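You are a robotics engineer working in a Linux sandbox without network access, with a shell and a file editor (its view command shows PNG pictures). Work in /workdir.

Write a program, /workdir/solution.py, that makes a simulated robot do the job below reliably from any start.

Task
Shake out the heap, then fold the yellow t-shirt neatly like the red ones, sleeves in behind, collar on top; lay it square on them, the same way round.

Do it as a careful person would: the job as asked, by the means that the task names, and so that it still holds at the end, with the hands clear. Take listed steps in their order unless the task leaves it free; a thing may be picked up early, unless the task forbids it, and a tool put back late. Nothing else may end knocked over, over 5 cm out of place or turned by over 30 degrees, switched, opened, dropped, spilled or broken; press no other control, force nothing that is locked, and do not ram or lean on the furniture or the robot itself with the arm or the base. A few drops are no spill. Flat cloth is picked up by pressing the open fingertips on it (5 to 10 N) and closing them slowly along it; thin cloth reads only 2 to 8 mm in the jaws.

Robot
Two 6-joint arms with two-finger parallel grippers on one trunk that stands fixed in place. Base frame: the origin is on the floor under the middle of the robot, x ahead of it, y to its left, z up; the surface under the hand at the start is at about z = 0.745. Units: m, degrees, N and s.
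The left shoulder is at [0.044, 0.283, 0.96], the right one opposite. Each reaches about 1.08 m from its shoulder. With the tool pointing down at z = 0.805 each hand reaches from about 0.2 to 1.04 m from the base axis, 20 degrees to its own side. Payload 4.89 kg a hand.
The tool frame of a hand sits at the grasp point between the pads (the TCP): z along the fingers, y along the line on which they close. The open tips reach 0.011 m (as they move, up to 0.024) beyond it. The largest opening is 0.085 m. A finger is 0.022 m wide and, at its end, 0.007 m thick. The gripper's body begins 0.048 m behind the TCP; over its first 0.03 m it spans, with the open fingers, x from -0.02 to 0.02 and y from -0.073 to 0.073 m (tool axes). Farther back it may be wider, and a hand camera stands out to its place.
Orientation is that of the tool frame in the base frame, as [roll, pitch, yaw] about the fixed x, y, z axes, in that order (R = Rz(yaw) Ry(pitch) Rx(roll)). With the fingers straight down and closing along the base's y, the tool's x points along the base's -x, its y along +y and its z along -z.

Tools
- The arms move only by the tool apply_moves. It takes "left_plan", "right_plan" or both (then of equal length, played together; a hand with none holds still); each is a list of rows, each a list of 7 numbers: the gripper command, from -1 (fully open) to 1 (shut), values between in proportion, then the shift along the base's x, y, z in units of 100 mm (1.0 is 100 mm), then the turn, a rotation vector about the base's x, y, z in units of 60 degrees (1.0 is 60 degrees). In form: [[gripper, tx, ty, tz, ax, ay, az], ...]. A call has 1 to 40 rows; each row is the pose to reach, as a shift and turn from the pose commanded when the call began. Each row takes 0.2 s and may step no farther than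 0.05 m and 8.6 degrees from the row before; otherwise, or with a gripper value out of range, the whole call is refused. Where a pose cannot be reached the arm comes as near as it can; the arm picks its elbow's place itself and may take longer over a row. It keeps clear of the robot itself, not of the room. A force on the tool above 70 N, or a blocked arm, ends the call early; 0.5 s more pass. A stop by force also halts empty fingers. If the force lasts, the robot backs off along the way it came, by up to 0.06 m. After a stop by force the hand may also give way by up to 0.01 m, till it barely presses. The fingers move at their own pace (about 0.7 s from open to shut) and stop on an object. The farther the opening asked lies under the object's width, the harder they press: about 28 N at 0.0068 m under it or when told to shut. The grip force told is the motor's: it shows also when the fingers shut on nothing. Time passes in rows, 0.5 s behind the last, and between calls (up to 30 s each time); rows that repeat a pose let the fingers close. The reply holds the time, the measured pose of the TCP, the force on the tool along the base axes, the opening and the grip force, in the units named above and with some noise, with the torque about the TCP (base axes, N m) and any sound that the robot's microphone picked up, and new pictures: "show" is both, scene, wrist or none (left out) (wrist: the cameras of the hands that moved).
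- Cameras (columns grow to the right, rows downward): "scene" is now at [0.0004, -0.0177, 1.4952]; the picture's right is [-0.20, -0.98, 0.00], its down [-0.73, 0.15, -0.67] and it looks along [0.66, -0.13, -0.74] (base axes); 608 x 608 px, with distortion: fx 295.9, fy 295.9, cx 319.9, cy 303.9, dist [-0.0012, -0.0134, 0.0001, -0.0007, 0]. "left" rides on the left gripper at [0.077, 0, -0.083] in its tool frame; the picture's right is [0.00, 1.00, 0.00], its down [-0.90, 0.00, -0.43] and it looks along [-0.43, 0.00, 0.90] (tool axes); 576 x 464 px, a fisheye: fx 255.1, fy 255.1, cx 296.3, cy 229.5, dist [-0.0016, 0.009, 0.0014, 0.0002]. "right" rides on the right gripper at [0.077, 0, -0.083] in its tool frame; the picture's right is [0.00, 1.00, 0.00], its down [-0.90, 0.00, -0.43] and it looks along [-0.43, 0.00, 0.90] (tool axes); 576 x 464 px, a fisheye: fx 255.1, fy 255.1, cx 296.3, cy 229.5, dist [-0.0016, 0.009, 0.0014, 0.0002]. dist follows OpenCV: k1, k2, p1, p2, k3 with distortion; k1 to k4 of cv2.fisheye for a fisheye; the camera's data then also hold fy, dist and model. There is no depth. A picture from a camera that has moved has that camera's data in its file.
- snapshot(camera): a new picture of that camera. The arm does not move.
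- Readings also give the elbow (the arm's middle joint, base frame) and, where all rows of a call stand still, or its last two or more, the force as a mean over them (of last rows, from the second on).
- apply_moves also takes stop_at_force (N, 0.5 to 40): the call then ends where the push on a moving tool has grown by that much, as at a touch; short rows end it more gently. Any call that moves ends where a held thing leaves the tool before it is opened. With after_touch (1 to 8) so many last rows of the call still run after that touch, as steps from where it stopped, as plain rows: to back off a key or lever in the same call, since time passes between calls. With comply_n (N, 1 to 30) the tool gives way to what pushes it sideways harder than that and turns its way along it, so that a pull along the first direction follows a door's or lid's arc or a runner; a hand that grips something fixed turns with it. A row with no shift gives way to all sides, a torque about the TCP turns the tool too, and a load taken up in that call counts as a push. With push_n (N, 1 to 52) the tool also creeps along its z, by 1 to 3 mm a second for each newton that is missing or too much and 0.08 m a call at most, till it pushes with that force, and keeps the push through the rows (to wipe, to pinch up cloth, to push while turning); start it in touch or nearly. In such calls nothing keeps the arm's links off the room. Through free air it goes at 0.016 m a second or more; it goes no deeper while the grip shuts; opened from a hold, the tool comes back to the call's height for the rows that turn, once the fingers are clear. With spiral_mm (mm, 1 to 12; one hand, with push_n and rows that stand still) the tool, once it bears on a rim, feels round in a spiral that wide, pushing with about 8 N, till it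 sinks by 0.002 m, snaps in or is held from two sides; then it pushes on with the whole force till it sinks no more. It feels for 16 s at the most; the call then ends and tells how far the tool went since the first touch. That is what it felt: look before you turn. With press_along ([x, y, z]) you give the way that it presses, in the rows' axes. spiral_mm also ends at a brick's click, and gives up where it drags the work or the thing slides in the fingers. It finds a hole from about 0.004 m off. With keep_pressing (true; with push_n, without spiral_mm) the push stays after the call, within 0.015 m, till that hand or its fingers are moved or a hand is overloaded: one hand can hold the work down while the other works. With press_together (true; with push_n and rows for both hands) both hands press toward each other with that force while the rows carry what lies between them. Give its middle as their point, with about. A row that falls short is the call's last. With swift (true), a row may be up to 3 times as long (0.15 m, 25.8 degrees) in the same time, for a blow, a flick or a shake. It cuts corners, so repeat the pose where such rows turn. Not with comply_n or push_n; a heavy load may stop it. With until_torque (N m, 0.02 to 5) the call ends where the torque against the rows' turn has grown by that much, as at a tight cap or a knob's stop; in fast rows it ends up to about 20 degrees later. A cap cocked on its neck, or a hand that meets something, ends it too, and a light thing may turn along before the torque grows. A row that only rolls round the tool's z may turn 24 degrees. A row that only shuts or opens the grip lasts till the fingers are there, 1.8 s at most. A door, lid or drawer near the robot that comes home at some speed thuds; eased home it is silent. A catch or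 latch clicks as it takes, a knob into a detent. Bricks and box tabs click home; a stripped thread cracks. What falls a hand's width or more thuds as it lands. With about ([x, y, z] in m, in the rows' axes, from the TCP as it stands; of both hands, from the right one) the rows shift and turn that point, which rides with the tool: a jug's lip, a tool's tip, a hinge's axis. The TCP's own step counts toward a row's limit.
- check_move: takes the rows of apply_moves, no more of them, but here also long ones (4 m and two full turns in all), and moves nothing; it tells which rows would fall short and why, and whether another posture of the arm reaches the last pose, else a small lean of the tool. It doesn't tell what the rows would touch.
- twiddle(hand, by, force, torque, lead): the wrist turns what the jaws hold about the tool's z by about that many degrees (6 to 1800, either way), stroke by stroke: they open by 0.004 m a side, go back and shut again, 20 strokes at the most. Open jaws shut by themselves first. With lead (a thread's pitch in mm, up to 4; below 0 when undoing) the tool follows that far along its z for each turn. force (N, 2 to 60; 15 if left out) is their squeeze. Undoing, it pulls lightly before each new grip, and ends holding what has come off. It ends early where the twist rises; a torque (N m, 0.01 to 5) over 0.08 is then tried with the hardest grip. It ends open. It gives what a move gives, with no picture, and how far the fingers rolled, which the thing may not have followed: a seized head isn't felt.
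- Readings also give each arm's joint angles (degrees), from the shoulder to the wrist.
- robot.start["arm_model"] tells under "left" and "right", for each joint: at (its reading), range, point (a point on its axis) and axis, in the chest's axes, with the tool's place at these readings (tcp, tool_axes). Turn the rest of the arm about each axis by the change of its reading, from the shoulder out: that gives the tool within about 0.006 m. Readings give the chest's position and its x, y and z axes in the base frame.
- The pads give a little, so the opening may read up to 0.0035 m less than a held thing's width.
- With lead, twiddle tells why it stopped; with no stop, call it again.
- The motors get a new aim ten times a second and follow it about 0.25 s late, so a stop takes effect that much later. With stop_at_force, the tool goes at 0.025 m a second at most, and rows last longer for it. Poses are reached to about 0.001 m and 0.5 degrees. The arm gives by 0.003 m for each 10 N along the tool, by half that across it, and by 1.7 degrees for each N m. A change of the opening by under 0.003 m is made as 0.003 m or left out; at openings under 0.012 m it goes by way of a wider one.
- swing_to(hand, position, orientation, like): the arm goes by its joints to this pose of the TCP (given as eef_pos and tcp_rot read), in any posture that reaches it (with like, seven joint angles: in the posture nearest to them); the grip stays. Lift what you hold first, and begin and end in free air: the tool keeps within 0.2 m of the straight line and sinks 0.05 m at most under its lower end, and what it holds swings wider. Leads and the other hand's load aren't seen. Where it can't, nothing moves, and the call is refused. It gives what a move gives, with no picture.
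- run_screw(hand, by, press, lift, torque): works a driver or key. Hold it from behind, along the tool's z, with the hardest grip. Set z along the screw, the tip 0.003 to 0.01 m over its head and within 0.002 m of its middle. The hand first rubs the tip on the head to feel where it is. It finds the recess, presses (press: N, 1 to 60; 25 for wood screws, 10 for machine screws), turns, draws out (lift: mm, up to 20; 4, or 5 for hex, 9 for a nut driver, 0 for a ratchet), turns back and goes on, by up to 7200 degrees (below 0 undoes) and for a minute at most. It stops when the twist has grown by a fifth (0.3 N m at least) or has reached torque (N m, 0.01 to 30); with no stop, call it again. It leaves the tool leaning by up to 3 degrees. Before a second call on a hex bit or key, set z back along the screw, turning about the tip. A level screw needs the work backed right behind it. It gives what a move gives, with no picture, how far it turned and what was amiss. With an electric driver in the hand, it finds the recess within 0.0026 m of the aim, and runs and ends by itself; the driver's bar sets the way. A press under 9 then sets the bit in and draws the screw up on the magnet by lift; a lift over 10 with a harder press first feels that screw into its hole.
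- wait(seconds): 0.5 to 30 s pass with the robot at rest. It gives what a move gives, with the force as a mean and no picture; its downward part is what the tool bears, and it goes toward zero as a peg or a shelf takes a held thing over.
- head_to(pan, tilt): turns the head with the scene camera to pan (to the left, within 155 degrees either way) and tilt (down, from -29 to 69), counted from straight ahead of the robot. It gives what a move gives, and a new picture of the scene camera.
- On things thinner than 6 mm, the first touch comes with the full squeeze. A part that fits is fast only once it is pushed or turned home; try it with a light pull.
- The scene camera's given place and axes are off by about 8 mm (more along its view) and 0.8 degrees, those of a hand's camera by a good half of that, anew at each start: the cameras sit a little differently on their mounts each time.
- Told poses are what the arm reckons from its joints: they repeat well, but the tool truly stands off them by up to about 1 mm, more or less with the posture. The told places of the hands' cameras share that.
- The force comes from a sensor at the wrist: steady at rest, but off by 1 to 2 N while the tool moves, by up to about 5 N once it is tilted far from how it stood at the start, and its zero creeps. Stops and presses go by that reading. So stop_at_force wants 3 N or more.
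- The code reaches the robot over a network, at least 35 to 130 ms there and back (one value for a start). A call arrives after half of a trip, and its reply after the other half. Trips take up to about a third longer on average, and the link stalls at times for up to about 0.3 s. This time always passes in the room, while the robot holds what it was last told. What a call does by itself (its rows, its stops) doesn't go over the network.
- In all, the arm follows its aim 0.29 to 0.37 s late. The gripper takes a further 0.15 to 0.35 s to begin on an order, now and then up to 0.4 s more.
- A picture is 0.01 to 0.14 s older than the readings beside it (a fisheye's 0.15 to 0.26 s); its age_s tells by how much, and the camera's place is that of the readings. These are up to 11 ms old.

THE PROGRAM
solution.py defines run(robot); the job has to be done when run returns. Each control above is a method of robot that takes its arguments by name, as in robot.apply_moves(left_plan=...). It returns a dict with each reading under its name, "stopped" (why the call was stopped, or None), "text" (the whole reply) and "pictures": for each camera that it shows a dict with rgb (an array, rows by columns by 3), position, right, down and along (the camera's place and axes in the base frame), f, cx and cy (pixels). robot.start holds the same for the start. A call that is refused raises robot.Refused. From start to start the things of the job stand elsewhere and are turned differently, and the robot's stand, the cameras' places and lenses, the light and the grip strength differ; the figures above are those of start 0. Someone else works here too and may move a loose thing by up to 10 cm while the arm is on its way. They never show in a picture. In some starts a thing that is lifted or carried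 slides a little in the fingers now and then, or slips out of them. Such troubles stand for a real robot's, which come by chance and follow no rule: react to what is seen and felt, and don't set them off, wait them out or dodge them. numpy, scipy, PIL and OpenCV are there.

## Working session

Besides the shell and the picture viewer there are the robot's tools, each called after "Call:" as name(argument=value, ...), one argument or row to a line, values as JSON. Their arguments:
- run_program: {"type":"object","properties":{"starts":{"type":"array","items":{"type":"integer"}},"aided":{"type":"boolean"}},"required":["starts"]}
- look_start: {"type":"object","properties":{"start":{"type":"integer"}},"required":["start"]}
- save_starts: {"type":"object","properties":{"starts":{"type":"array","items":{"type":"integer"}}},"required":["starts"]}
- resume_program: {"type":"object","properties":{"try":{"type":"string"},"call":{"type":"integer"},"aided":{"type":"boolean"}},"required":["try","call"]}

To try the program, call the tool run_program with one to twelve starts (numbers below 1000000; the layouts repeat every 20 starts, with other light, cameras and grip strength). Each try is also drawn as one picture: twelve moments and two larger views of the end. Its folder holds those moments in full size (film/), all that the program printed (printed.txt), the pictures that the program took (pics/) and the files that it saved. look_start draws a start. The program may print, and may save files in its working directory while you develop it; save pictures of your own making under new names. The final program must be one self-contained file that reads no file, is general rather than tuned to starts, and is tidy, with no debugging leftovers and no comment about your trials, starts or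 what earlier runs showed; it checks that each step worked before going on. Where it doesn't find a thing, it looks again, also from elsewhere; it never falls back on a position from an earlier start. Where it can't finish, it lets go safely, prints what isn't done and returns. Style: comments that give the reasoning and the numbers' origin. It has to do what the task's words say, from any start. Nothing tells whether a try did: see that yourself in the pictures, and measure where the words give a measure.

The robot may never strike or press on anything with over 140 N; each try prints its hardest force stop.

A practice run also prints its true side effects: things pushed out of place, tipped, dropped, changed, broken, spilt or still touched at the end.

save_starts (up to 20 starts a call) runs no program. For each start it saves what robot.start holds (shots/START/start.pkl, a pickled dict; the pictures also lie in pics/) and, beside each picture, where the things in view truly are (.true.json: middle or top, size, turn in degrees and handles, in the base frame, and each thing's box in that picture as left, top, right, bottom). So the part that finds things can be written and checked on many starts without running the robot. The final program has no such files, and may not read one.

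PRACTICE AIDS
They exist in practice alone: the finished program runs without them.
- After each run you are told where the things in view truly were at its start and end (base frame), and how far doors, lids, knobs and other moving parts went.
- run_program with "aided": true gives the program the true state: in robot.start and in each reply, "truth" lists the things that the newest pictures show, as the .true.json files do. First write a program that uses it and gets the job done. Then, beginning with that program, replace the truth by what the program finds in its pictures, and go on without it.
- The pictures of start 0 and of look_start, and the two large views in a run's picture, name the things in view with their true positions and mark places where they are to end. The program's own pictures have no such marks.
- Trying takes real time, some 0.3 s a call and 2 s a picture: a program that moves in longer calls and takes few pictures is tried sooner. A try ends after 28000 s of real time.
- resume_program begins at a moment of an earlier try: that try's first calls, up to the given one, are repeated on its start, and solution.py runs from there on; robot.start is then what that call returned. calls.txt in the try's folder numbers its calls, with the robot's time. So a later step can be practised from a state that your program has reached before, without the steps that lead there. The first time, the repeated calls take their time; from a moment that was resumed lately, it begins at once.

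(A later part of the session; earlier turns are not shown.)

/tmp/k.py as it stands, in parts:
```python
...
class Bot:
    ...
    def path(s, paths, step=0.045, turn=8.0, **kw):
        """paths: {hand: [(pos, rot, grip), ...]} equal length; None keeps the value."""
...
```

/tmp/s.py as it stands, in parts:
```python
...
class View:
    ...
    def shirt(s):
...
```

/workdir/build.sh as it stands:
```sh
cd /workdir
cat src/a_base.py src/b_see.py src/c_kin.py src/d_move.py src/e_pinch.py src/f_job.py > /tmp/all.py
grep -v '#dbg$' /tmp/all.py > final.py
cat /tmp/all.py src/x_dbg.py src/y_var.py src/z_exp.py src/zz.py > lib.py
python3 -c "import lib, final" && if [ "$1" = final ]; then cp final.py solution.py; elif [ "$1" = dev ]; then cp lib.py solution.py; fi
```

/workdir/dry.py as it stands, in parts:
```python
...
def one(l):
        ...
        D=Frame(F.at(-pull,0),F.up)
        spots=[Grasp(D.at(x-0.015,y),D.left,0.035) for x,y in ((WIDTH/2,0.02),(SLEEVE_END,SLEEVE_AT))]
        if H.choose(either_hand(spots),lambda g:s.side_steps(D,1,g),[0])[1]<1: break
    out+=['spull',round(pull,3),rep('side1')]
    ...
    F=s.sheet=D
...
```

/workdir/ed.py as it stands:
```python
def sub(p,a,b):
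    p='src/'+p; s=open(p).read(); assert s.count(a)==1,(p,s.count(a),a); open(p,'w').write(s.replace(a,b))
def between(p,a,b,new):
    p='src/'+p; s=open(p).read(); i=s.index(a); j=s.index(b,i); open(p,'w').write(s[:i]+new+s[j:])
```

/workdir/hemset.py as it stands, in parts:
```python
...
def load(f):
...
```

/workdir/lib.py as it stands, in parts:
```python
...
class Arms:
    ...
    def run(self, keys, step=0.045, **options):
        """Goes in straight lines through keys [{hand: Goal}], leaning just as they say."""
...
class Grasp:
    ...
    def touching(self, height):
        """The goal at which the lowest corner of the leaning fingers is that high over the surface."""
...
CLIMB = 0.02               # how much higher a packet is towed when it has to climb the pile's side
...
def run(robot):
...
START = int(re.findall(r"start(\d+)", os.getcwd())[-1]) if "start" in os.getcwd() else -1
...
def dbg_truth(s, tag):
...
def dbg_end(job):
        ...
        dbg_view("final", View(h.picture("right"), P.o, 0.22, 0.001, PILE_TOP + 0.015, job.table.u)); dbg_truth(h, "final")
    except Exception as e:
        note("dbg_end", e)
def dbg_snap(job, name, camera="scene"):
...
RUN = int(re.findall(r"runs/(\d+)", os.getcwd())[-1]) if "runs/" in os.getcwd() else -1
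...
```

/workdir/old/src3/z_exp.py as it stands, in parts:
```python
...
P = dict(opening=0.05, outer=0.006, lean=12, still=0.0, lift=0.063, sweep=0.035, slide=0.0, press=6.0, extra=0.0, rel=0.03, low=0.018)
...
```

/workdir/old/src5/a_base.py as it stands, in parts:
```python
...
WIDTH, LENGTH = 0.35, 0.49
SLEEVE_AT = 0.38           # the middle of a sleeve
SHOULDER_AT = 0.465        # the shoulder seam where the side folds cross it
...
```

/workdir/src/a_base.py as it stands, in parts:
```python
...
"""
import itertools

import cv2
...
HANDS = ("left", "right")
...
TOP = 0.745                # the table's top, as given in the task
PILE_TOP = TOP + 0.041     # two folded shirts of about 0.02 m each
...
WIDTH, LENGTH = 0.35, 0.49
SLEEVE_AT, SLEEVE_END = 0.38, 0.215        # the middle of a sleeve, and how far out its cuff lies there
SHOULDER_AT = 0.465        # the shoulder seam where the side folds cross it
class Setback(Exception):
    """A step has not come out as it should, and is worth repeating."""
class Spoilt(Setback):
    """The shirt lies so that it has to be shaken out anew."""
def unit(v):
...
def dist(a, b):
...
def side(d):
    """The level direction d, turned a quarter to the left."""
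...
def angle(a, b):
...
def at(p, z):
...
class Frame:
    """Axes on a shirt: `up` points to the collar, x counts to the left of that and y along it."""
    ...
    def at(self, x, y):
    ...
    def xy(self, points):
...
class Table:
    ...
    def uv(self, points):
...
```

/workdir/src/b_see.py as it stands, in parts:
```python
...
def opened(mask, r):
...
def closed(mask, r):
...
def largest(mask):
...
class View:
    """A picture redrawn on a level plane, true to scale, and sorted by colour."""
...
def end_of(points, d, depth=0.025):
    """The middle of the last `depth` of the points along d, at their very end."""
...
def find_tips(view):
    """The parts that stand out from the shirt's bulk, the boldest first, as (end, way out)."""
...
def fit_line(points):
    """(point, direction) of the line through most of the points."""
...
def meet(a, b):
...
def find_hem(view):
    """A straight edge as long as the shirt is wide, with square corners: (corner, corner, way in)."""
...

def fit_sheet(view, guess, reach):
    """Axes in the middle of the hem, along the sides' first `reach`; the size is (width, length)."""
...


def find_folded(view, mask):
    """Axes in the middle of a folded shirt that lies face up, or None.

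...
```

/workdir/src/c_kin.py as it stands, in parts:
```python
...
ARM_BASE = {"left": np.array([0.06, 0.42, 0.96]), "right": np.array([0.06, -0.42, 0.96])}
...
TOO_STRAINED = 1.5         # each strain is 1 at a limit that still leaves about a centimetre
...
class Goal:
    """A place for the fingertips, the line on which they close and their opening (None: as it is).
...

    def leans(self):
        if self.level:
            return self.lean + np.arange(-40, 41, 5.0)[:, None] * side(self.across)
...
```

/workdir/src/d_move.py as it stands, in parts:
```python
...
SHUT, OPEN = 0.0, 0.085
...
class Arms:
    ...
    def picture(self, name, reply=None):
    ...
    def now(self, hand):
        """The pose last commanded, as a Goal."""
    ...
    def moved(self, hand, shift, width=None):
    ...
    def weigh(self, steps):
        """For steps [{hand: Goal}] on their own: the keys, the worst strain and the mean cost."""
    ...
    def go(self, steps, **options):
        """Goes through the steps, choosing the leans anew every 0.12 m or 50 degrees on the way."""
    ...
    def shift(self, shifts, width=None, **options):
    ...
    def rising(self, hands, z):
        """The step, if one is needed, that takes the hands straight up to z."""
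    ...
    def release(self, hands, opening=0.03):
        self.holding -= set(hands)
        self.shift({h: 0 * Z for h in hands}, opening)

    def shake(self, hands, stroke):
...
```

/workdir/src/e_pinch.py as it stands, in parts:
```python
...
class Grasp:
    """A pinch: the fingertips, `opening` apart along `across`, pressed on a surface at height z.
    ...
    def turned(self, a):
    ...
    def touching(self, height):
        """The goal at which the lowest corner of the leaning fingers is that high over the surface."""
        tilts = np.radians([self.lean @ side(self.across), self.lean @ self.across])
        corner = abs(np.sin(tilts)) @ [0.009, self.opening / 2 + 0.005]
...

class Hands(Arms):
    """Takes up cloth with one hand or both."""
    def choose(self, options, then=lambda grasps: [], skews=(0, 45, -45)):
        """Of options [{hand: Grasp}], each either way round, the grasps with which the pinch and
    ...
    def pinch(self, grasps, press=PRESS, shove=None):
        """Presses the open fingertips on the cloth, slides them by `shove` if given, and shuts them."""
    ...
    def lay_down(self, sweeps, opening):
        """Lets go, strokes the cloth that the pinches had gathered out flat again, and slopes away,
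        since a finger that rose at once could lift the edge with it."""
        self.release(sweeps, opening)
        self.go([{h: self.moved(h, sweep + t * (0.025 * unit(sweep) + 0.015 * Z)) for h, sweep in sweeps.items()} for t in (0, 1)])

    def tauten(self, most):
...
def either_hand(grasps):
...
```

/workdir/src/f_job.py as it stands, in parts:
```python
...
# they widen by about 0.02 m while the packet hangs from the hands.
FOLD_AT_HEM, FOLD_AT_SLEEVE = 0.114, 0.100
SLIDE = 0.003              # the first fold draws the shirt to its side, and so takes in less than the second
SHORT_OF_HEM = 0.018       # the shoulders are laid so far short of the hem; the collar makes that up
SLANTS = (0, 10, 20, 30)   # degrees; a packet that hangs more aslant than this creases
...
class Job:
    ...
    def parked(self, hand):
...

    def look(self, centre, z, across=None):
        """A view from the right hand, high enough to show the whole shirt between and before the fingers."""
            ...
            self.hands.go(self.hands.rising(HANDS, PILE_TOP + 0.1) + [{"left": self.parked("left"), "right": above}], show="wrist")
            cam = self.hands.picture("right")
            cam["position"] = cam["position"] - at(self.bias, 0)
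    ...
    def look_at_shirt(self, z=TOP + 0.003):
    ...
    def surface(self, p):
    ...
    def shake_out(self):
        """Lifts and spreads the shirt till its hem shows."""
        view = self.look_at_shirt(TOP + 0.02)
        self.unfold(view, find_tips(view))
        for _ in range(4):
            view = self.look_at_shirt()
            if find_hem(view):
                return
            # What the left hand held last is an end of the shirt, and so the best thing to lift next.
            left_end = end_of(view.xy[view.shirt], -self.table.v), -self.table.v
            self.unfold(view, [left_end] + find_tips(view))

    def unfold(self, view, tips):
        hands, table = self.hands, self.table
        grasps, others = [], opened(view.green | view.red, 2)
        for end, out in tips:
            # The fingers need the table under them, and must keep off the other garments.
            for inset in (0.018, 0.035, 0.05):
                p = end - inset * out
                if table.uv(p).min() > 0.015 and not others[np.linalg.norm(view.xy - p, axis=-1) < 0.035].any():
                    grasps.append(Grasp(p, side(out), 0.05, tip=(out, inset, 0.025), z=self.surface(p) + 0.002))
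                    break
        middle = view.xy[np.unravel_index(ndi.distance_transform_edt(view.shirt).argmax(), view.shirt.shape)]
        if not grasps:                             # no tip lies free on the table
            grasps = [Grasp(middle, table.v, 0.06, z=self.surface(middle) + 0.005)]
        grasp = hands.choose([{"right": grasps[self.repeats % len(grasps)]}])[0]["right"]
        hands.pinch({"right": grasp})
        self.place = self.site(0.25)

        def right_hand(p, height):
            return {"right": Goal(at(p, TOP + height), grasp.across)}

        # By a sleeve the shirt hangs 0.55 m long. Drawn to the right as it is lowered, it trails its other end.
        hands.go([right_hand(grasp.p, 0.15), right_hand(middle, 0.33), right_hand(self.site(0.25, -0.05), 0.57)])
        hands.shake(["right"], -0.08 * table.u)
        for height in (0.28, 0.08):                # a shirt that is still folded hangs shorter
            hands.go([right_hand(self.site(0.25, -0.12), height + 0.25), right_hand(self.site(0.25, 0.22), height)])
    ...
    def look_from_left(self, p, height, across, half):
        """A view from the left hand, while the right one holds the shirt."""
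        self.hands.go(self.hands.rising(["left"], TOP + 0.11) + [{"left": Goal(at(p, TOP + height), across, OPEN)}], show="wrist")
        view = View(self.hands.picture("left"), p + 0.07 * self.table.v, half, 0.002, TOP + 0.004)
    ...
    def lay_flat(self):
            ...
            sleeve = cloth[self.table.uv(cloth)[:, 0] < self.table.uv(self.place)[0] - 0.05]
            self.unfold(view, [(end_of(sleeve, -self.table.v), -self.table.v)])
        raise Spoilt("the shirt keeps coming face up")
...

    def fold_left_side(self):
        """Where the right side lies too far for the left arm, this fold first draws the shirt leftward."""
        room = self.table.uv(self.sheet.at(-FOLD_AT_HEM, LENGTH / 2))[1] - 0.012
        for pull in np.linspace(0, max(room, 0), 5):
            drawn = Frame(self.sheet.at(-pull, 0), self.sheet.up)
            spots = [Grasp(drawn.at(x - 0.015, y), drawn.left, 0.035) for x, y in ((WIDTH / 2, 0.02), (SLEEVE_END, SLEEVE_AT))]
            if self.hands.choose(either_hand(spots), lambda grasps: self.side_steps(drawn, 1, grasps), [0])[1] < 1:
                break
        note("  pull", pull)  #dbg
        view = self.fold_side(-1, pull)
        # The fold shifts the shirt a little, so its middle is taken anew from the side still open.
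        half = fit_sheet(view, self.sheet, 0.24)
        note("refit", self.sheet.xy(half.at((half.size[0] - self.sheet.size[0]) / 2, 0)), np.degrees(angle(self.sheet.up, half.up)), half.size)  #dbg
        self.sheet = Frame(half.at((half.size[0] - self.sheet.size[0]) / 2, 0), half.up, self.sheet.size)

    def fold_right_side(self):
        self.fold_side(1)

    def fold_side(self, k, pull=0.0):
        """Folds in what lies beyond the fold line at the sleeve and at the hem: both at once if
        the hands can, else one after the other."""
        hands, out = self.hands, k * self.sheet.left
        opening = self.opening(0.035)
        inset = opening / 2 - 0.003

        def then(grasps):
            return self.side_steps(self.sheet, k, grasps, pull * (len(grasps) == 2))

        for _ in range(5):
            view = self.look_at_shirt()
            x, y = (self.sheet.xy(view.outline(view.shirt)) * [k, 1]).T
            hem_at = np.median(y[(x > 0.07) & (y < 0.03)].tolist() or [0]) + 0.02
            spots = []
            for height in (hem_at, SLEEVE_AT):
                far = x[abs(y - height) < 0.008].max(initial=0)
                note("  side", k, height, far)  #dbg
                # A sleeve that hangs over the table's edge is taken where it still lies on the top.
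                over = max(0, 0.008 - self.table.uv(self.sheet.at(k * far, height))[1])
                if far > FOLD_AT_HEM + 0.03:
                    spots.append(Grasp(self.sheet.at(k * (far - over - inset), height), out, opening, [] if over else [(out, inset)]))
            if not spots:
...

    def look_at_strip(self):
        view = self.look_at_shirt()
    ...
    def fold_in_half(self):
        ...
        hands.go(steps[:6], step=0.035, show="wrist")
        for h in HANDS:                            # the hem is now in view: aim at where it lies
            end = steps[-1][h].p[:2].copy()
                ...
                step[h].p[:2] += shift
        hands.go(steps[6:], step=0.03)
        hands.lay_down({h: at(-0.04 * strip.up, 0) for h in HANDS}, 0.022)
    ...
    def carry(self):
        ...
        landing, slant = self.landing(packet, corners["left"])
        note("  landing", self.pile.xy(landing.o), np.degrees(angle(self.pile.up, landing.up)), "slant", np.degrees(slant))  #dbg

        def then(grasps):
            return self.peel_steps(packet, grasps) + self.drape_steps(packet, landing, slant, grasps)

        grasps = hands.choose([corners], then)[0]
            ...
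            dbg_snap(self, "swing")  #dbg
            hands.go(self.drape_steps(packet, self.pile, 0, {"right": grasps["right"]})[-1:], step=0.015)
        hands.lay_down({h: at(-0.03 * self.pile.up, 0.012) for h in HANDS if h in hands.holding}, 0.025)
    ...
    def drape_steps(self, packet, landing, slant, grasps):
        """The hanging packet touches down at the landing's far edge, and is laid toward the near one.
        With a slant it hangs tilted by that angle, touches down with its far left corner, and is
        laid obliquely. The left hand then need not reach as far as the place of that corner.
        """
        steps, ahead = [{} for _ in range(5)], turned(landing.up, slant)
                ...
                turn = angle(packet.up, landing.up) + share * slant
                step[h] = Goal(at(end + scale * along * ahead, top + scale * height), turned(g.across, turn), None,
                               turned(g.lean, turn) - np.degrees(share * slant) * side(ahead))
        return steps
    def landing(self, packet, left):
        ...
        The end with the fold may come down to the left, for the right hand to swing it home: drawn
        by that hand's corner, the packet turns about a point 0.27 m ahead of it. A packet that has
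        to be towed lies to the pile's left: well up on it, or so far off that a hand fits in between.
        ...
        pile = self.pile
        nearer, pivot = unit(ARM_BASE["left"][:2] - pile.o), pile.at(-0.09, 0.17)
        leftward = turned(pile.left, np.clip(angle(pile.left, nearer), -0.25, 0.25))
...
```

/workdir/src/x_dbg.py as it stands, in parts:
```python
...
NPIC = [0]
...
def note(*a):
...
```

View /workdir/v/a.jpg

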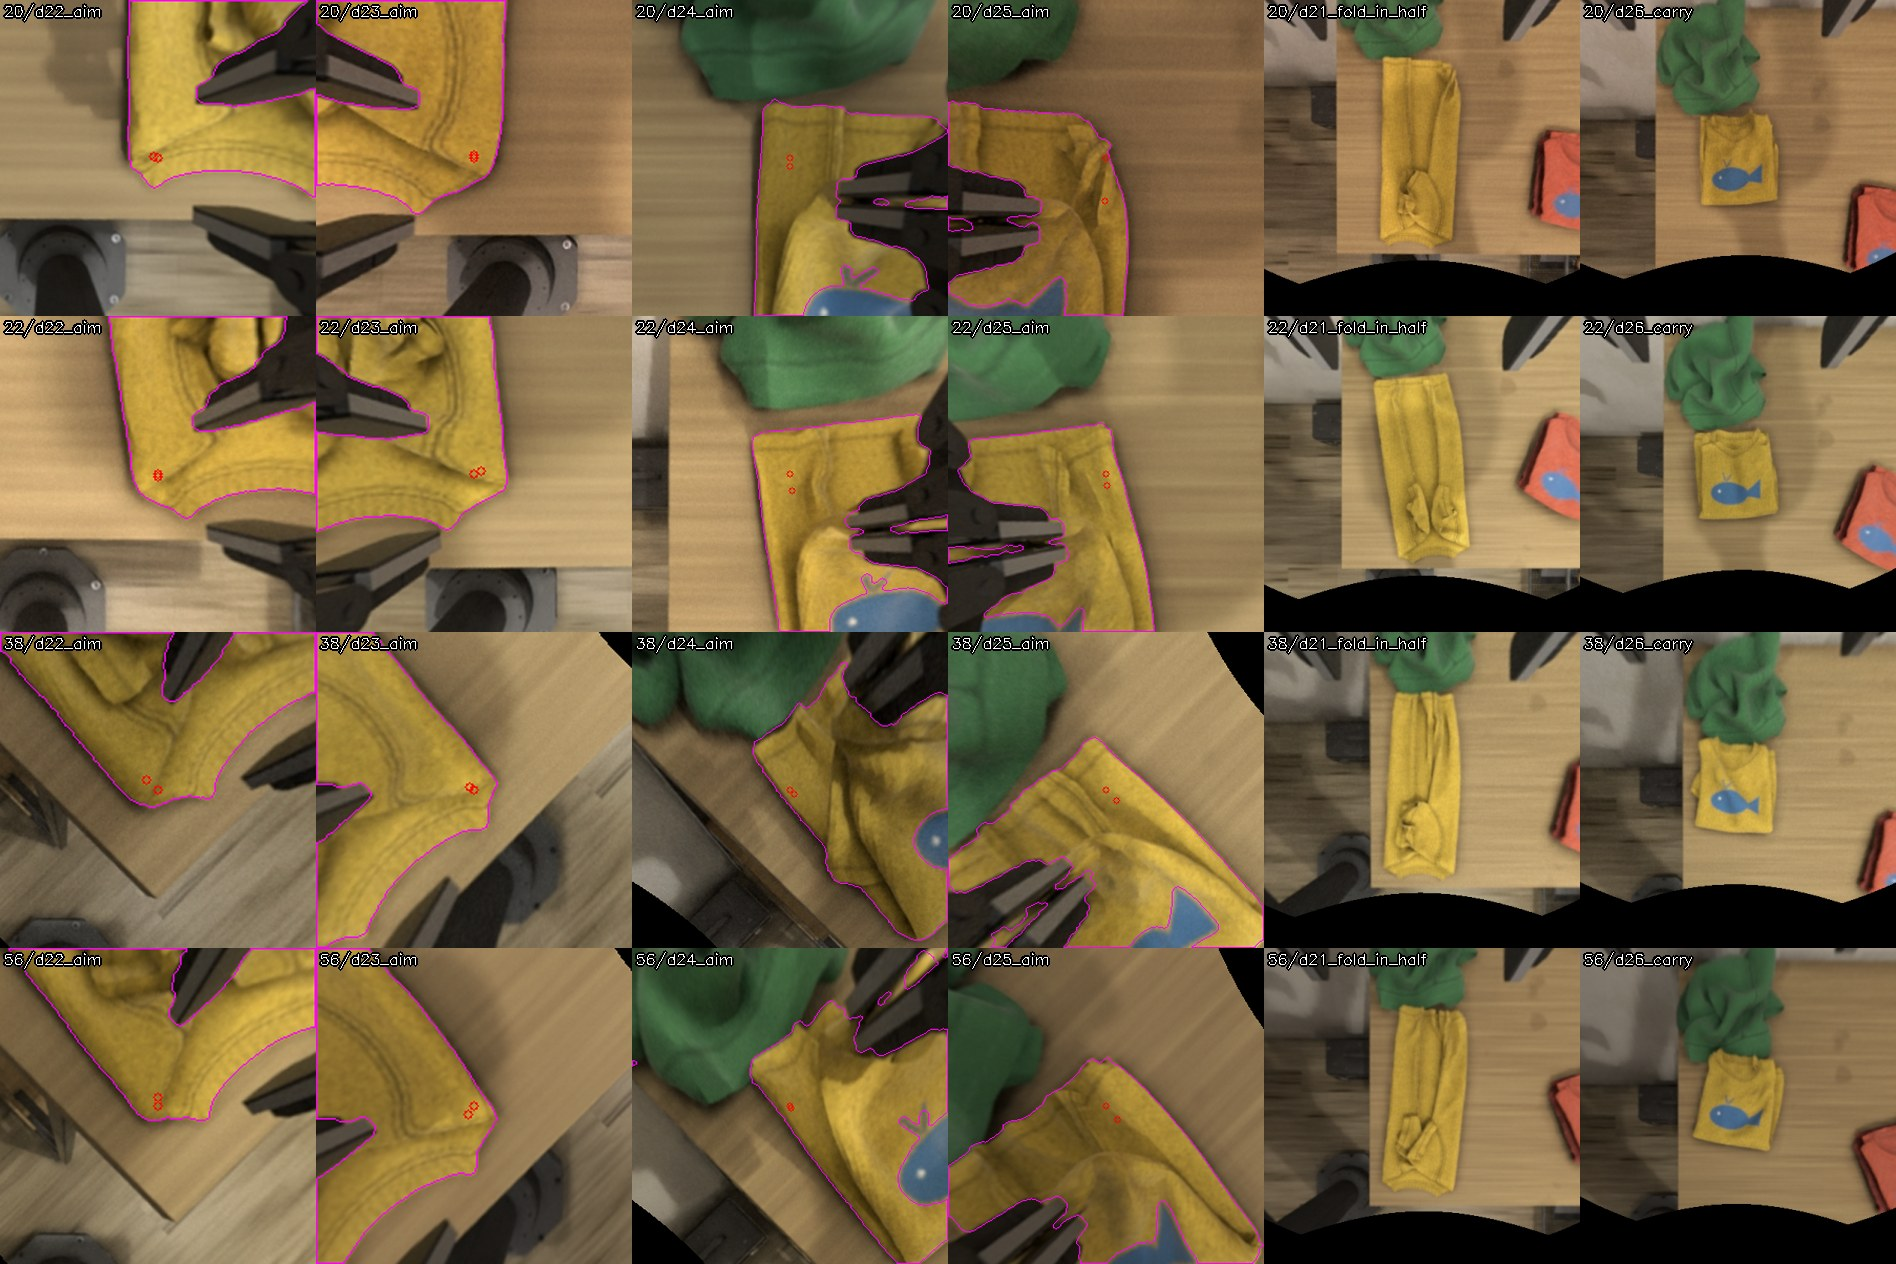

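```bash
cd /workdir && mkdir -p old/src6 && cp src/*.py old/src6/ && cat > /tmp/e1.py <<'EOF'
import sys; sys.path.insert(0,'/workdir')
from ed import *
sub('a_base.py','import itertools\n','import contextlib\nimport itertools\n')
# ---- seeing
between('b_see.py','def fit_sheet(','def find_folded(','''def find_side(view, axes, k, reach):
    """The line of the shirt's left (1) or right (-1) side, from the hem to `reach`."""
    outline = view.outline(view.shirt)
    x, y = axes.xy(outline).T
    point, d = fit_line(outline[(k * x > 0.05) & (y > 0.04) & (y < reach)])
    return point, d * np.sign(d @ axes.up)


def fit_sheet(view, guess, reach):
    """Axes in the middle of the hem, along the sides' first `reach`; the size is (width, length)."""
    outline = view.outline(view.shirt)
    x, y = guess.xy(outline).T
    (a, along_a), (b, along_b) = (find_side(view, guess, k, reach) for k in (1, -1))
    hem = fit_line(outline[(abs(x) < 0.085) & (y < 0.04)])
    sheet = Frame(meet(((a + b) / 2, along_a + along_b), hem), along_a + along_b)
    sheet.size = np.array([(a - b) @ sheet.left, sheet.xy(outline)[:, 1].max()])
    return sheet


def find_edge(cam, p, out, within, z=TOP):
    """How far beyond p the cloth ends along `out`, by a close view; None if not `within` that of p."""
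    view = View(cam, p, within, 0.001, z + 0.004, out)
    covered = closed(opened(view.yellow, 2), 3)[:, view.n - 8:view.n + 9].mean(1) > 0.5
    return (view.n - covered.argmax()) * view.res if covered.any() and not covered[:4].any() else None


''')
# ---- goals
sub('c_kin.py','''    def leans(self):
''','''    def dip(self, opening):
        """How far the lowest corner of the leaning fingers lies under the point between their tips."""
        tilts = np.radians([self.lean @ side(self.across), self.lean @ self.across])
        return abs(np.sin(tilts)) @ [0.009, opening / 2 + 0.005]

    def leans(self):
''')
sub('d_move.py','''        self.holding -= set(hands)
        self.shift({h: 0 * Z for h in hands}, opening)
''','''        """Near the table, leaning fingers rise as they open, or the lower one would dig in."""
        self.holding -= set(hands)
        self.shift({h: self.now(h).dip(opening) * (self.now(h).p[2] < PILE_TOP) * Z for h in hands}, opening)
''')
between('e_pinch.py','        tilts = np.radians([self.lean','class Hands(','''        return Goal(at(self.p, self.z + self.goal(0).dip(self.opening) + height), self.across, None, self.lean)

    def aim(self, cam):
        was = self.p.copy(); dbg_aim(cam, was, self.z)  #dbg
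        if self.tip:
            out, inset, depth = self.tip
            view = View(cam, self.p + inset * out, 0.05, 0.001, self.z + 0.004, out)
            end = view.xy[largest(closed(opened(view.yellow, 2), 3))]
            if not len(end) or view.frame.xy(end)[:, 1].max() > 0.045:
                raise Setback("the cloth is not where it was")
            self.p = end_of(end, out, depth) - inset * out
        for n, (out, inset) in enumerate(self.edges):
            # Each edge is sought 0.015 m farther off those that are still to be found.
            beyond = find_edge(cam, self.p + inset * out - 0.015 * sum(later for later, _ in self.edges[n + 1:]), out, 0.04, self.z)
            if beyond is None:
                raise Setback("the cloth is not where it was")
            self.p = self.p + beyond * out
        dbg_aim(cam, was, self.z, [self.p], again=True); note("  aim", self.p - was)  #dbg


''')
sub('e_pinch.py','''        self.release(sweeps, opening)
        self.go([{h: self.moved(h, sweep + t * (0.025 * unit(sweep) + 0.015 * Z)) for h, sweep in sweeps.items()} for t in (0, 1)])
''','''        with contextlib.suppress(Setback):         # the cloth is down, and the next look judges it
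            self.release(sweeps, opening)
            self.go([{h: self.moved(h, sweep + t * (0.025 * unit(sweep) + 0.015 * Z)) for h, sweep in sweeps.items()} for t in (0, 1)])
''')
open('src/x_dbg.py','a').write('''def dbg_aim(cam, p, z, pts=(), again=False, name="aim", half=0.11):
    NPIC[0] -= again
    v = View(cam, p, half, 0.001, z + 0.004)
    dbg_view(name, v, closed(opened(v.yellow, 2), 3), [p] + list(pts))
''')
# ---- looking
between('f_job.py','    def look(self, centre','            cam = self.hands.picture("right")','''    def vantage(self, hand, p, height, across):
        """The goal from which a hand looks down on p; aslant, where it cannot be right above it."""
        away = unit(p - ARM_BASE[hand][:2])
        for back in (0, 0.04, 0.08, 0.12, 0.16):
            goal = Goal(at(p - back * away, TOP + height), across, OPEN, np.degrees(np.arctan2(back, height)) * away, give=15)
            if dist(self.hands.weigh([{hand: goal}])[0][0][hand].lean, goal.lean) < 5:
                break
        return goal

    def look(self, centre, z, across=None):
        """A view from the right hand, high enough to show the whole shirt between and before the fingers."""
        reply, place, cam = self.last_look
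        if reply is not self.hands.reply or across is not None or dist(place, centre) > 0.04:
            across = -self.table.v if across is None else across
            above = self.vantage("right", centre - 0.03 * side(across), 0.375, across)
            self.hands.go(self.hands.rising(HANDS, PILE_TOP + 0.1) + [{"left": self.parked("left"), "right": above}], show="wrist")
''')
sub('f_job.py','[{"left": Goal(at(p, TOP + height), across, OPEN)}], show="wrist")','[{"left": self.vantage("left", p, height, across)}], show="wrist")')
# ---- side folds
between('f_job.py','    def fold_left_side(self):','    def look_at_strip(self):','''    def fold_left_side(self):
        """Where the right side lies too far for the left arm, this fold first draws the shirt leftward."""
        room = self.table.uv(self.sheet.at(-FOLD_AT_HEM, LENGTH / 2))[1] - 0.012
        for pull in np.linspace(0, max(room, 0), 5):
            drawn = Frame(self.sheet.at(-pull, 0), self.sheet.up)
            spots = [Grasp(drawn.at(x - 0.015, y), drawn.left, 0.035) for x, y in ((WIDTH / 2, 0.02), (SLEEVE_TAKEN[-1], SLEEVE_AT))]
            if self.hands.choose(either_hand(spots), lambda grasps: self.side_steps(drawn, 1, grasps))[1] < 1:
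                break
        note("  pull", pull)  #dbg
        sheet = Frame(self.sheet.o, self.sheet.up)
        before = find_side(self.look_at_shirt(), sheet, 1, 0.24)
        after = find_side(self.fold_side(-1, pull), self.sheet, 1, 0.24)
        # The fold shifts and turns the shirt a little, as the side that is still open shows.
        turn = angle(before[1], after[1])
        middle = meet(after, (before[0], sheet.left))
        note("refit", sheet.xy(middle)[0] - sheet.xy(before[0])[0] + pull, np.degrees(turn))  #dbg
        self.sheet = Frame(middle + turned(sheet.o - before[0], turn), turned(sheet.up, turn))

    def fold_right_side(self):
        self.fold_side(1)

    def side_grasps(self, view, k, farthest):
        """Grasps for what still lies beyond the fold line, at the hem and at the sleeve."""
        grasps, out, opening = [], k * self.sheet.left, self.opening(0.035)
        inset = opening / 2 - 0.003
        x, y = (self.sheet.xy(view.outline(view.shirt)) * [k, 1]).T
        hem_at = np.median(y[(x > 0.07) & (y < 0.03)].tolist() or [0]) + 0.02
        for height, line in ((hem_at, FOLD_AT_HEM), (SLEEVE_AT, FOLD_AT_SLEEVE)):
            far = x[abs(y - height) < 0.008].max(initial=0)
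            note("  side", k, height, far)  #dbg
            # A sleeve that lies far out, or hangs over the table's edge, is taken short of its end.
            short = max(0, far - farthest, 0.008 - self.table.uv(self.sheet.at(k * far, height))[1])
            if far > line + 0.028:
                grasps.append(Grasp(self.sheet.at(k * (far - short - inset), height), out, opening, [] if short else [(out, inset)]))
        return grasps

    def fold_side(self, k, pull=0.0):
        """Folds a side in at the sleeve and at the hem: both at once if the hands can, else one
        after the other, which leaves a ridge between them."""
        hands, out = self.hands, k * self.sheet.left

        def then(grasps):
            return self.side_steps(self.sheet, k, grasps, pull * (len(grasps) == 2))

        for _ in range(5):
            view = self.look_at_shirt()
            for farthest in SLEEVE_TAKEN:
                spots = self.side_grasps(view, k, farthest)
                if not spots:
                    return view
                grasps, strain = hands.choose(either_hand(spots), then) if len(spots) == 2 else (None, np.inf)
                if strain < 1:
                    break
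            if strain > TOO_STRAINED:
                grasps = hands.choose([{h: self.side_grasps(view, k, SLEEVE_TAKEN[0])[0]} for h in HANDS], then)[0]
                hands.go([{h: self.parked(h) for h in HANDS if h not in grasps}])
            hands.pinch(grasps)
            hands.go(then(grasps), step=0.03, show="wrist")
            if len(grasps) == 2:
                self.sheet.o, self.place, pull = self.sheet.o + pull * out, self.place + pull * out, 0.0
            sweeps = {h: at(-0.04 * out, -0.002) for h in grasps}
            for h, g in grasps.items():
                if self.sheet.xy(g.p)[1] > LENGTH / 2:
                    self.trim_shoulder(h, k)
                    sweeps[h] = at(-SWEEP[0] * out, SWEEP[1])  #dbg
            hands.lay_down(sweeps, 0.02)
        raise Spoilt("a side does not stay folded")

    def side_steps(self, sheet, k, grasps, pull=0.0):
        """Outward by `pull`, then half a circle about the fold line, flattened by a fifth so that
        the cloth stays slack."""
        steps = [{} for _ in range(7)]
        for h, g in grasps.items():
            x, y = sheet.xy(g.p)
            line = FOLD_AT_SLEEVE + SHY if y > LENGTH / 2 else FOLD_AT_HEM + k * SLIDE
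            radius = k * x - g.opening / 2 * abs(g.across @ sheet.left) - line
            for step, t in zip(steps, np.arange(7) / 6):
                p = sheet.at(k * (pull + line + radius * np.cos(np.pi * t) + 0.006 * t + (k * x - line - radius) * (t == 0)), y)
                step[h] = Goal(at(p, TOP + max(0.008, 0.002 + 0.012 * t + 0.8 * radius * np.sin(np.pi * t))), g.across)
        return steps if pull else steps[1:]

    def trim_shoulder(self, hand, k):
        """Draws the sleeve on till its fold, which follows at half the pace, lies on the line."""
        out, p = k * self.sheet.left, self.sheet.at(k * FOLD_AT_SLEEVE, SLEEVE_AT + 0.03)
        beyond = find_edge(self.hands.picture(hand), p, out, 0.045, TOP + 0.003)
        note("  trim", k, beyond, self.hands.now(hand).lean); dbg_aim(self.hands.picture(hand), p, TOP + 0.003, [p + (beyond or 0) * out], name="trim")  #dbg
        if beyond is None or beyond < SHY - 0.025:         # the fingers hide the fold
            beyond = SHY
        self.hands.go([{hand: self.hands.moved(hand, at(-2 * max(beyond, 0) * out, 0))}], step=0.02)

''')
between('f_job.py','FOLD_AT_HEM, FOLD_AT_SLEEVE =','SHORT_OF_HEM =','''FOLD_AT_HEM, FOLD_AT_SLEEVE = 0.114, 0.097
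SLIDE = 0.003              # the first fold draws the shirt along, and so takes in less than the second
SHY = 0.012                # a curled sleeve unrolls by chance, so its fold is first laid so much wider
SLEEVE_TAKEN = (0.24, 0.215, 0.195)        # how far out a sleeve is taken at most, as the reach allows
SWEEP = (0.04, -0.002)  #dbg
''')
sub('a_base.py','SLEEVE_AT, SLEEVE_END = 0.38, 0.215        # the middle of a sleeve, and how far out its cuff lies there','SLEEVE_AT = 0.38           # the middle of a sleeve')
# ---- half fold
between('f_job.py','        for h in HANDS:                            # the hem is now in view','        hands.go(steps[6:], step=0.03)','''        # The hem is now in view: each hand aims at where it lies, and both at its middle.
        short, aside = {}, 0.0
        for h in HANDS:
            cam, (x, y) = hands.picture(h), strip.xy(steps[-1][h].p[:2])
            k = np.sign(x)
            short[h] = find_edge(cam, strip.at(x - 0.025 * k, y - opening - SHORT_OF_HEM), -strip.up, 0.06) or 0
            edge = k * (strip.size[0] / 2 + (find_edge(cam, strip.at(k * strip.size[0] / 2, y), k * strip.left, 0.04) or 0))
            aside += (edge - x) / 2
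            dbg_aim(cam, strip.at(x, y), TOP, [strip.at(edge, y), strip.at(x - 0.025 * k, y - opening - SHORT_OF_HEM - short[h])], name="hem"); note("  hem", short[h], edge, x)  #dbg
        for step, h in itertools.product(steps[6:], HANDS):
            step[h].p[:2] += aside * strip.left - short[h] * strip.up
''')
# ---- carry
sub('f_job.py','''np.degrees(slant))  #dbg

        def then''','''np.degrees(slant))  #dbg
        if dist(landing.o, packet.o) < 0.06:
            return

        def then''')
sub('f_job.py','''            hands.go(self.drape_steps(packet, self.pile, 0, {"right": grasps["right"]})[-1:], step=0.015)''',
'''            home = Frame(self.pile.at(-0.012, 0), self.pile.up)            # the cloth lags by that much
            hands.go(self.drape_steps(packet, home, 0, {"right": grasps["right"]})[-1:], step=0.015)''')
sub('f_job.py','about a point 0.27 m ahead of it','about a point 0.2 m ahead of it')
sub('f_job.py','pile.at(-0.09, 0.17)','pile.at(-0.09, 0.1)')
sub('f_job.py','''        laid obliquely. The left hand then need not reach as far as the place of that corner.
''','''        laid obliquely. The left hand then need not reach as far as the place of that corner. The
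        packet skids leftward as it comes down so, by 0.015 m at 30 degrees, which the aim allows for.
''')
sub('f_job.py','''                step[h] = Goal(at(end + scale * along * ahead, top + scale * height), turned(g.across, turn), None,
                               turned(g.lean, turn) - np.degrees(share * slant) * side(ahead))''','''                p = end + scale * along * ahead - 0.029 * share * slant * landing.left
                step[h] = Goal(at(p, top + scale * height), turned(g.across, turn), None,
                               turned(g.lean, turn) - np.degrees(share * slant) * side(ahead))''')
# ---- restart from a packet
between('f_job.py','        view = self.look_at_shirt(TOP + 0.02)','        hands.pinch({"right": grasp})','''        view = self.look_at_shirt(TOP + 0.02)
        packet = find_folded(view, view.shirt)
        if packet and packet.fill > 0.85 and abs(packet.size - self.pile.size).max() < 0.06:
            # A pinch at its edge would keep a folded shirt folded; one on top takes the shoulder alone.
            shoulder = packet.at(*(packet.size / 2 - [0.035, 0.05]))
            self.unfold(view, [Grasp(shoulder, packet.up, 0.04, z=self.surface(shoulder) + 0.008)])
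        else:
            self.unfold(view, self.tip_grasps(view, find_tips(view)))
        for _ in range(4):
            view = self.look_at_shirt()
            if find_hem(view):
                return
            # What the left hand held last is an end of the shirt, and so the best thing to lift next.
            left_end = end_of(view.xy[view.shirt], -self.table.v), -self.table.v
            self.unfold(view, self.tip_grasps(view, [left_end] + find_tips(view)))

    def tip_grasps(self, view, tips):
        """The fingers need the table under them, and must keep off the other garments."""
        grasps, others = [], opened(view.green | view.red, 2)
        for end, out in tips:
            for inset in (0.018, 0.035, 0.05):
                p = end - inset * out
                if self.table.uv(p).min() > 0.015 and not others[np.linalg.norm(view.xy - p, axis=-1) < 0.035].any():
                    grasps.append(Grasp(p, side(out), 0.05, tip=(out, inset, 0.025), z=self.surface(p) + 0.002))
                    break
        return grasps

    def unfold(self, view, grasps):
        hands, table = self.hands, self.table
        middle = view.xy[np.unravel_index(ndi.distance_transform_edt(view.shirt).argmax(), view.shirt.shape)]
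        if not grasps:                             # no tip lies free on the table
            grasps = [Grasp(middle, table.v, 0.06, z=self.surface(middle) + 0.005)]
        grasp = hands.choose([{"right": grasps[self.repeats % len(grasps)]}])[0]["right"]
''')
sub('f_job.py','self.unfold(view, [(end_of(sleeve, -self.table.v), -self.table.v)])','self.unfold(view, self.tip_grasps(view, [(end_of(sleeve, -self.table.v), -self.table.v)]))')
EOF
python3 /tmp/e1.py && sh build.sh && sed -i 's/(SLEEVE_END,SLEEVE_AT)/(SLEEVE_TAKEN[-1],SLEEVE_AT)/; s/side_steps(D,1,g),\[0\])/side_steps(D,1,g))/' dry.py && time python3 dry.py 9 16 18 15 2 3 17 1 19 6 10 12
```

```text
9 [ 0.44 -0.18] 0 0.19 hem 0.46 spull 0.048 side1 0.6 {'lspan': (0.5, 1)} skew -0.8 pull 0 0.1 land [0.285 0.007] 0 slant 10 t 18.3
16 [ 0.37 -0.1 ] 45 0.22 hem 0.49 spull 0.0 side1 0.7 {'lshelf': (0.4, 0), 'lspan': (0.7, 4)} skew -0.8 pull 0 0.1 land [0.034 0.031] 16 slant 20 carry 0.9 {'lspan': (0.4, 9), 'ltop': (0.4, 9)} skew 0.0 t 6.8
18 [ 0.37 -0.1 ] 45 0.23 hem 0.49 spull 0.0 side1 0.8 {'lspan': (0.7, 1), 'lshelf': (0.6, 4)} skew -0.8 pull 0 0.1 land [0.013 0.013] 8 slant 30 carry 0.7 {'lspan': (0.3, 9), 'ltop': (0.4, 9)} skew 0.0 t 6.6
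15 [0.45 0.06] 0 0.23 hem 0.49 spull 0.0 pull 0 0.0 land [ 0.087 -0.022] 0 slant 30 carry 0.7 {'lspan': (0.7, 5)} skew 0.0 t 5.1
2 [0.4  0.08] 0 0.2 hem 0.49 spull 0.0 pull 0 0.0 land [0. 0.] 0 slant 30 carry 0.8 {'lspan': (0.8, 5)} skew 0.0 t 4.8
3 [0.4  0.07] -1 0.23 hem 0.49 spull 0.0 pull 0 0.0 land [0.007 0.007] 4 slant 20 carry 0.9 {'ltop': (0.8, 9)} skew 0.0 t 4.7
17 [0.4  0.02] 0 0.23 hem 0.49 spull 0.0 side1 0.7 {'crowd': (0.6, 0)} skew 0.0 pull 0 0.0 land [ 0.009 -0.005] 0 slant 30 carry 0.7 {'lspan': (0.7, 9)} skew 0.0 t 4.8
1 [0.45 0.22] 0 0.23 hem 0.49 spull 0.0 pull 0 0.0 land [0. 0.] 0 slant 20 t 4.6
19 [0.45 0.12] 0 0.22 hem 0.49 spull 0.0 pull 0 0.0 land [0. 0.] 0 slant 10 t 4.8
6 [0.39 0.17] 0 0.23 hem 0.49 spull 0.0 pull 0 0.0 land [0. 0.] 0 slant 10 t 4.7
10 [0.24 0.41] 0 0.23 hem 0.49 spull 0.0 side-1 0.8 {'crowd': (0.5, 0)} skew 0.0 pull 0 0.0 land [0. 0.] 0 slant 0 t 4.6
12 [0.19 0.06] 0 0.23 hem 0.49 spull 0.0 pull 0 0.0 land [0. 0.] 0 slant 20 t 4.8
real	0m37.829s
user	1m1.593s
sys	0m13.045s
```

```bash
cd /workdir && cat tops.py; python3 tops.py 029 030; grep -h "TRUTH final" runs/030_start20/log.txt | cut -c1-400; python3 - <<'EOF'
import json
d=json.load(open('/workdir/shots/0/pics/000_scene.true.json'))
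for t in (d if isinstance(d,list) else d.get('things',d)):
    print(t)
EOF
```

```text
import sys,glob,re
for r in sys.argv[1:]:
  for d in sorted(glob.glob(f'runs/{r}_start*')):
    L=[l.split() for l in open(d+'/log.txt') if l.startswith('TRUTH')]
    print(d[5:],' '.join('%s:%s'%(l[1].replace('fold_','')[:5],l[5][2:]) for l in L if l[1] in('fold_in_half','carry','stack','final')))
029_start20 in_ha:777 carry:783 stack:82 final:82
029_start21 in_ha:778 carry:782 stack:822 final:822
029_start22 in_ha:789 carry:792 stack:825 final:825
029_start23 in_ha:779 carry:786 stack:821 final:821
029_start24 in_ha:789 carry:783 stack:821 final:821
029_start29 in_ha:782 in_ha:785 final:785
029_start35 in_ha:784 carry:782 stack:814 stack:822 final:822
029_start36 in_ha:788 carry:797 stack:824 stack:824 final:824
029_start37 
029_start49 in_ha:781 in_ha:781 in_ha:808 final:808
029_start55 in_ha:785 carry:785 stack:822 stack:82 stack:826 stack:827 final:827
029_start75 in_ha:786 carry:781 stack:825 stack:835 final:835
030_start20 in_ha:787 carry:797 stack:823 final:823
030_start22 in_ha:784 carry:784 stack:816 stack:826 final:826
030_start23 in_ha:788 carry:787 stack:827 final:827
030_start29 in_ha:782 carry:79 carry:793 final:793
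030_start35 
030_start36 
030_start37 in_ha:781 carry:783 stack:828 stack:833 final:833
030_start38 in_ha:79 carry:793 stack:824 stack:835 final:835
030_start49 in_ha:782 carry:8 final:811
030_start55 in_ha:783 carry:784 stack:814 stack:827 final:827
030_start56 in_ha:781 carry:781 stack:819 stack:82 final:819
030_start69 in_ha:782 carry:795
TRUTH final open 0.28 top 0.823 [[0.675, -0.475, 0.794], [0.634, -0.595, 0.8], [0.571, -0.548, 0.792], [0.549, -0.513, 0.791]] [0.652, -0.502, 0.793] box [[0.427, -0.589, 0.79], [0.628, -0.632, 0.781], [0.682, -0.421, 0.79], [0.443, -0.397, 0.8]]
{'name': 'yellow t-shirt', 'centre': [0.667, -0.001, 0.777], 'corners': [[0.565, 0.004, 0.765], [0.705, -0.121, 0.75], [0.791, 0.006, 0.755], [0.605, 0.076, 0.789]], 'top_z': 0.837, 'own_corners': [[0.635, 0.05, 0.746], [0.692, 0.011, 0.746], [0.681, -0.107, 0.748], [0.639, -0.036, 0.746]], 'lies_open': 0.18, 'neck': [0.639, -0.023, 0.804], 'box': [248, 277, 308, 329]}
{'name': 'switch base leaflet', 'centre': [0.979, 0.362, 1.213], 'size': [0.42, 0.193, 0.265], 'yaw': -90.0, 'tilt': 0, 'foot_top_z': [1.08, 1.345], 'box': [6, 69, 207, 206]}
```

```bash
cd /workdir && cat > /tmp/e2.py <<'EOF'
import sys; sys.path.insert(0,'/workdir')
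from ed import *
sub('f_job.py','radius = k * x - g.opening / 2 * abs(g.across @ sheet.left) - line','radius = max(k * x - g.opening / 2 * abs(g.across @ sheet.left) - line, 0.012)')
sub('x_dbg.py','''    except Exception as e:
        note("dbg_end", e)''','''        if PAT and dist(job.place, P.o) < 0.05:
            for y in (0.02, -0.085, 0.085):
                for x in (0.045, 0, -0.045) if y == 0.02 else (0.07, -0.07):
                    g = h.choose([{"right": Grasp(P.at(x, y), P.up, 0.035, z=PILE_TOP)}])[0]["right"]
                    h.go([{"right": g.goal(0.06)}]); g.lean = h.now("right").lean
                    h.run([{"right": g.touching(0.002)}], stop_at_force=10)
                    h.run([{"right": g.touching(0.06)}], show="wrist" if x < 0 else "none")
                dbg_truth(h, "pat")
            h.go([{"right": Goal(at(P.o + 0.0 * job.table.u, 0.99), -job.table.v, OPEN, give=15)}], show="wrist")
            dbg_view("patted", View(h.picture("right"), P.o, 0.22, 0.001, PILE_TOP + 0.015, job.table.u)); dbg_truth(h, "patted")
    except Exception as e:
        note("dbg_end", e)''')
EOF
python3 /tmp/e2.py; cat > src/y_var.py <<'EOF'
MOST_SETBACKS = 3
MAX_CLOCK = 370
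LENIENT = True
PAT = False
EOF
cat > src/zz.py <<'EOF'
EXPS = {}
NONE, HIGH = (0.005, 0.001), (0.04, 0.006)
VARS = {29: {}, 49: dict(CLIMB=0.05, SWEEP=NONE), 69: dict(CLIMB=0.09, SWEEP=HIGH), 36: {}, 38: dict(SWEEP=NONE), 35: dict(SWEEP=HIGH),
        22: dict(PAT=1), 37: dict(SWEEP=NONE), 21: dict(SWEEP=HIGH, PAT=1), 24: dict(PAT=1), 25: dict(SWEEP=NONE, PAT=1), 28: dict(SWEEP=HIGH, PAT=1)}
globals().update(VARS.get(START, {})); globals().update(EXPS.get(RUN, {}))
EOF
sh build.sh dev && python3 -m pyflakes final.py 2>/dev/null | head; python3 - <<'EOF'
# offline check of find_edge / aim against an earlier picture
import sys; sys.path.insert(0,'/workdir')
from lib import *
import json
def cam(f):
    c=json.load(open(f+'.json')); c={k:(np.array(v) if isinstance(v,list) else v) for k,v in c.items()}
    c['rgb']=cv2.imread(f+'.png')[...,::-1].copy(); c['cast']=np.zeros(2); return c
c=cam('/workdir/runs/030_start38/pics/056_right'); print(c.keys())
import subprocess
print(subprocess.run("grep -A8 'STEP fold_left' /workdir/runs/030_start38/log.txt | cut -c1-200; grep -A22 'STEP fold_left' /workdir/runs/030_start38/log.txt | tail -13| cut -c1-200",shell=True,capture_output=True,text=True).stdout)
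EOF
```

```text
dict_keys(['position', 'right', 'down', 'along', 'f', 'cx', 'cy', 'fy', 'dist', 'model', 'age_s', 'rgb', 'cast'])
STEP fold_left_side 102.8
  choice 12.309 9.475 ['left', 'right'] {'lspan': (9.5, 1)} skew 0.0
  choice 7.415 5.56 ['left', 'right'] {'lspan': (5.6, 1)} skew 0.0
  choice 3.778 2.688 ['left', 'right'] {'lspan': (2.7, 1)} skew 0.0
  choice 1.445 0.852 ['left', 'right'] {'lspan': (0.9, 1)} skew 0.0
  pull 0.083
TRUTH fold_left_side open 0.91 top 0.774 [[0.801, 0.204, 0.759], [1.019, -0.055, 0.747], [0.754, -0.265, 0.752], [0.51, -0.04, 0.746]] [0.548, -0.233, 0.747] box [[0.71, -0.329, 0.753], [1.023, -0.059
  side -1 0.02 0.178
  side -1 0.38 0.212
   mv40 t=111.6 r=570 12 ('l', [0.4856, -0.0084, 0.8441], [0, -8], [-0.4, -0.3, 0.5], 0.0351) ('r', [0.7818, 0.1845, 0.8423], [11, 11], [-0.2, 0.0, 0.3], 0.0351)  
  aim [0.006, -0.008]
  aim [0.007, -0.009]
   mv41 t=112.6 r=573 1 ('l', [0.4954, -0.0165, 0.8001], [-8, -6], [0.0, -1.1, 0.8], 0.0351) ('r', [0.7885, 0.1763, 0.8002], [12, 9], [-0.6, 0.4, 0.6], 0.0351)  
   mv42 t=114.5 r=590 2 ('l', [0.4959, -0.0163, 0.773], [-8, -6], [-0.4, -0.6, 6.1], 0.0351) ('r', [0.7886, 0.1761, 0.7708], [12, 9], [0.4, 0.4, 4.1], 0.0357)  
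   mv43 t=115.9 r=606 1 ('l', [0.4965, -0.0173, 0.7737], [-8, -6], [0.5, -1.8, 7.1], 0.0045) ('r', [0.7886, 0.1758, 0.7716], [12, 9], [0.6, -0.7, 4.4], 0.0036)  
   mv44 t=119.6 r=654 14 ('l', [0.5391, -0.0708, 0.7828], [0, -16], [-1.1, -0.5, 1.8], 0.0039) ('r', [0.7789, 0.188, 0.7796], [0, 25], [-0.4, -0.4, 0.5], 0.0033)  
   mv45 t=120.9 r=668 1 ('l', [0.5391, -0.0705, 0.7826], [0, -16], [-1.2, -0.7, 1.2], 0.0201) ('r', [0.7789, 0.1881, 0.7795], [0, 25], [-0.2, -0.2, 0.3], 0.0204)  
   mv46 t=122.9 r=682 2 ('l', [0.5798, -0.1204, 0.794], [0, -16], [-1.3, -0.8, 0.3], 0.0201) ('r', [0.8196, 0.1379, 0.7913], [0, 25], [-0.2, -0.3, 0.1], 0.0204)   RED [0.938, -0.377]
   mv47 t=127.0 r=692 12 ('l', [0.3937, 0.1033, 1.0941], [0, 0], [-0.1, -0.5, 0.2], 0.0849) ('r', [0.6777, 0.0114, 1.1421], [0, 0], [0.4, 0.0, -0.1], 0.0849)  
TRUTH fold_left_side open 0.73 top 0.776 [[0.821, 0.176, 0.76], [0.966, 0.018, 0.747], [0.749, -0.259, 0.754], [0.546, -0.107, 0.765]] [0.515, -0.18, 0.748] box [[0.458, -0.117, 0.751], [0.696, -0.28,
  side -1 0.015 0.112
  side -1 0.38 0.07
```

```bash
cd /workdir && python3 - <<'EOF'
import sys; sys.path.insert(0,'/workdir')
from lib import *
import json
def cam(f):
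    c=json.load(open(f+'.json')); c={k:(np.array(v) if isinstance(v,list) else v) for k,v in c.items()}
    c['rgb']=cv2.imread(f+'.png')[...,::-1].copy(); c['cast']=np.zeros(2); return c
out=unit([-0.64,0.77])
for n in ('054','056'):
  for h,p in (('left',[0.4895,-0.0115]),('right',[0.785,0.188])):
    c=cam(f'/workdir/runs/030_start38/pics/{n}_{h}')
    try:
        g=Grasp(p,out,0.035,[(out,0.0145)]); g.aim(c)
        g=Grasp(p,out,0.035,tip=(out,0.0145,0.02)); g.aim(c)
    except Setback as e: print(n,h,e)
EOF
```

```text
  aim [0.006, -0.008]
  aim [0.003, -0.006]
  aim [0.004, -0.005]
  aim [-0.008, -0.011]
  aim [0.006, -0.007]
  aim [0.007, -0.003]
  aim [0.007, -0.008]
  aim [-0.002, -0.015]
```

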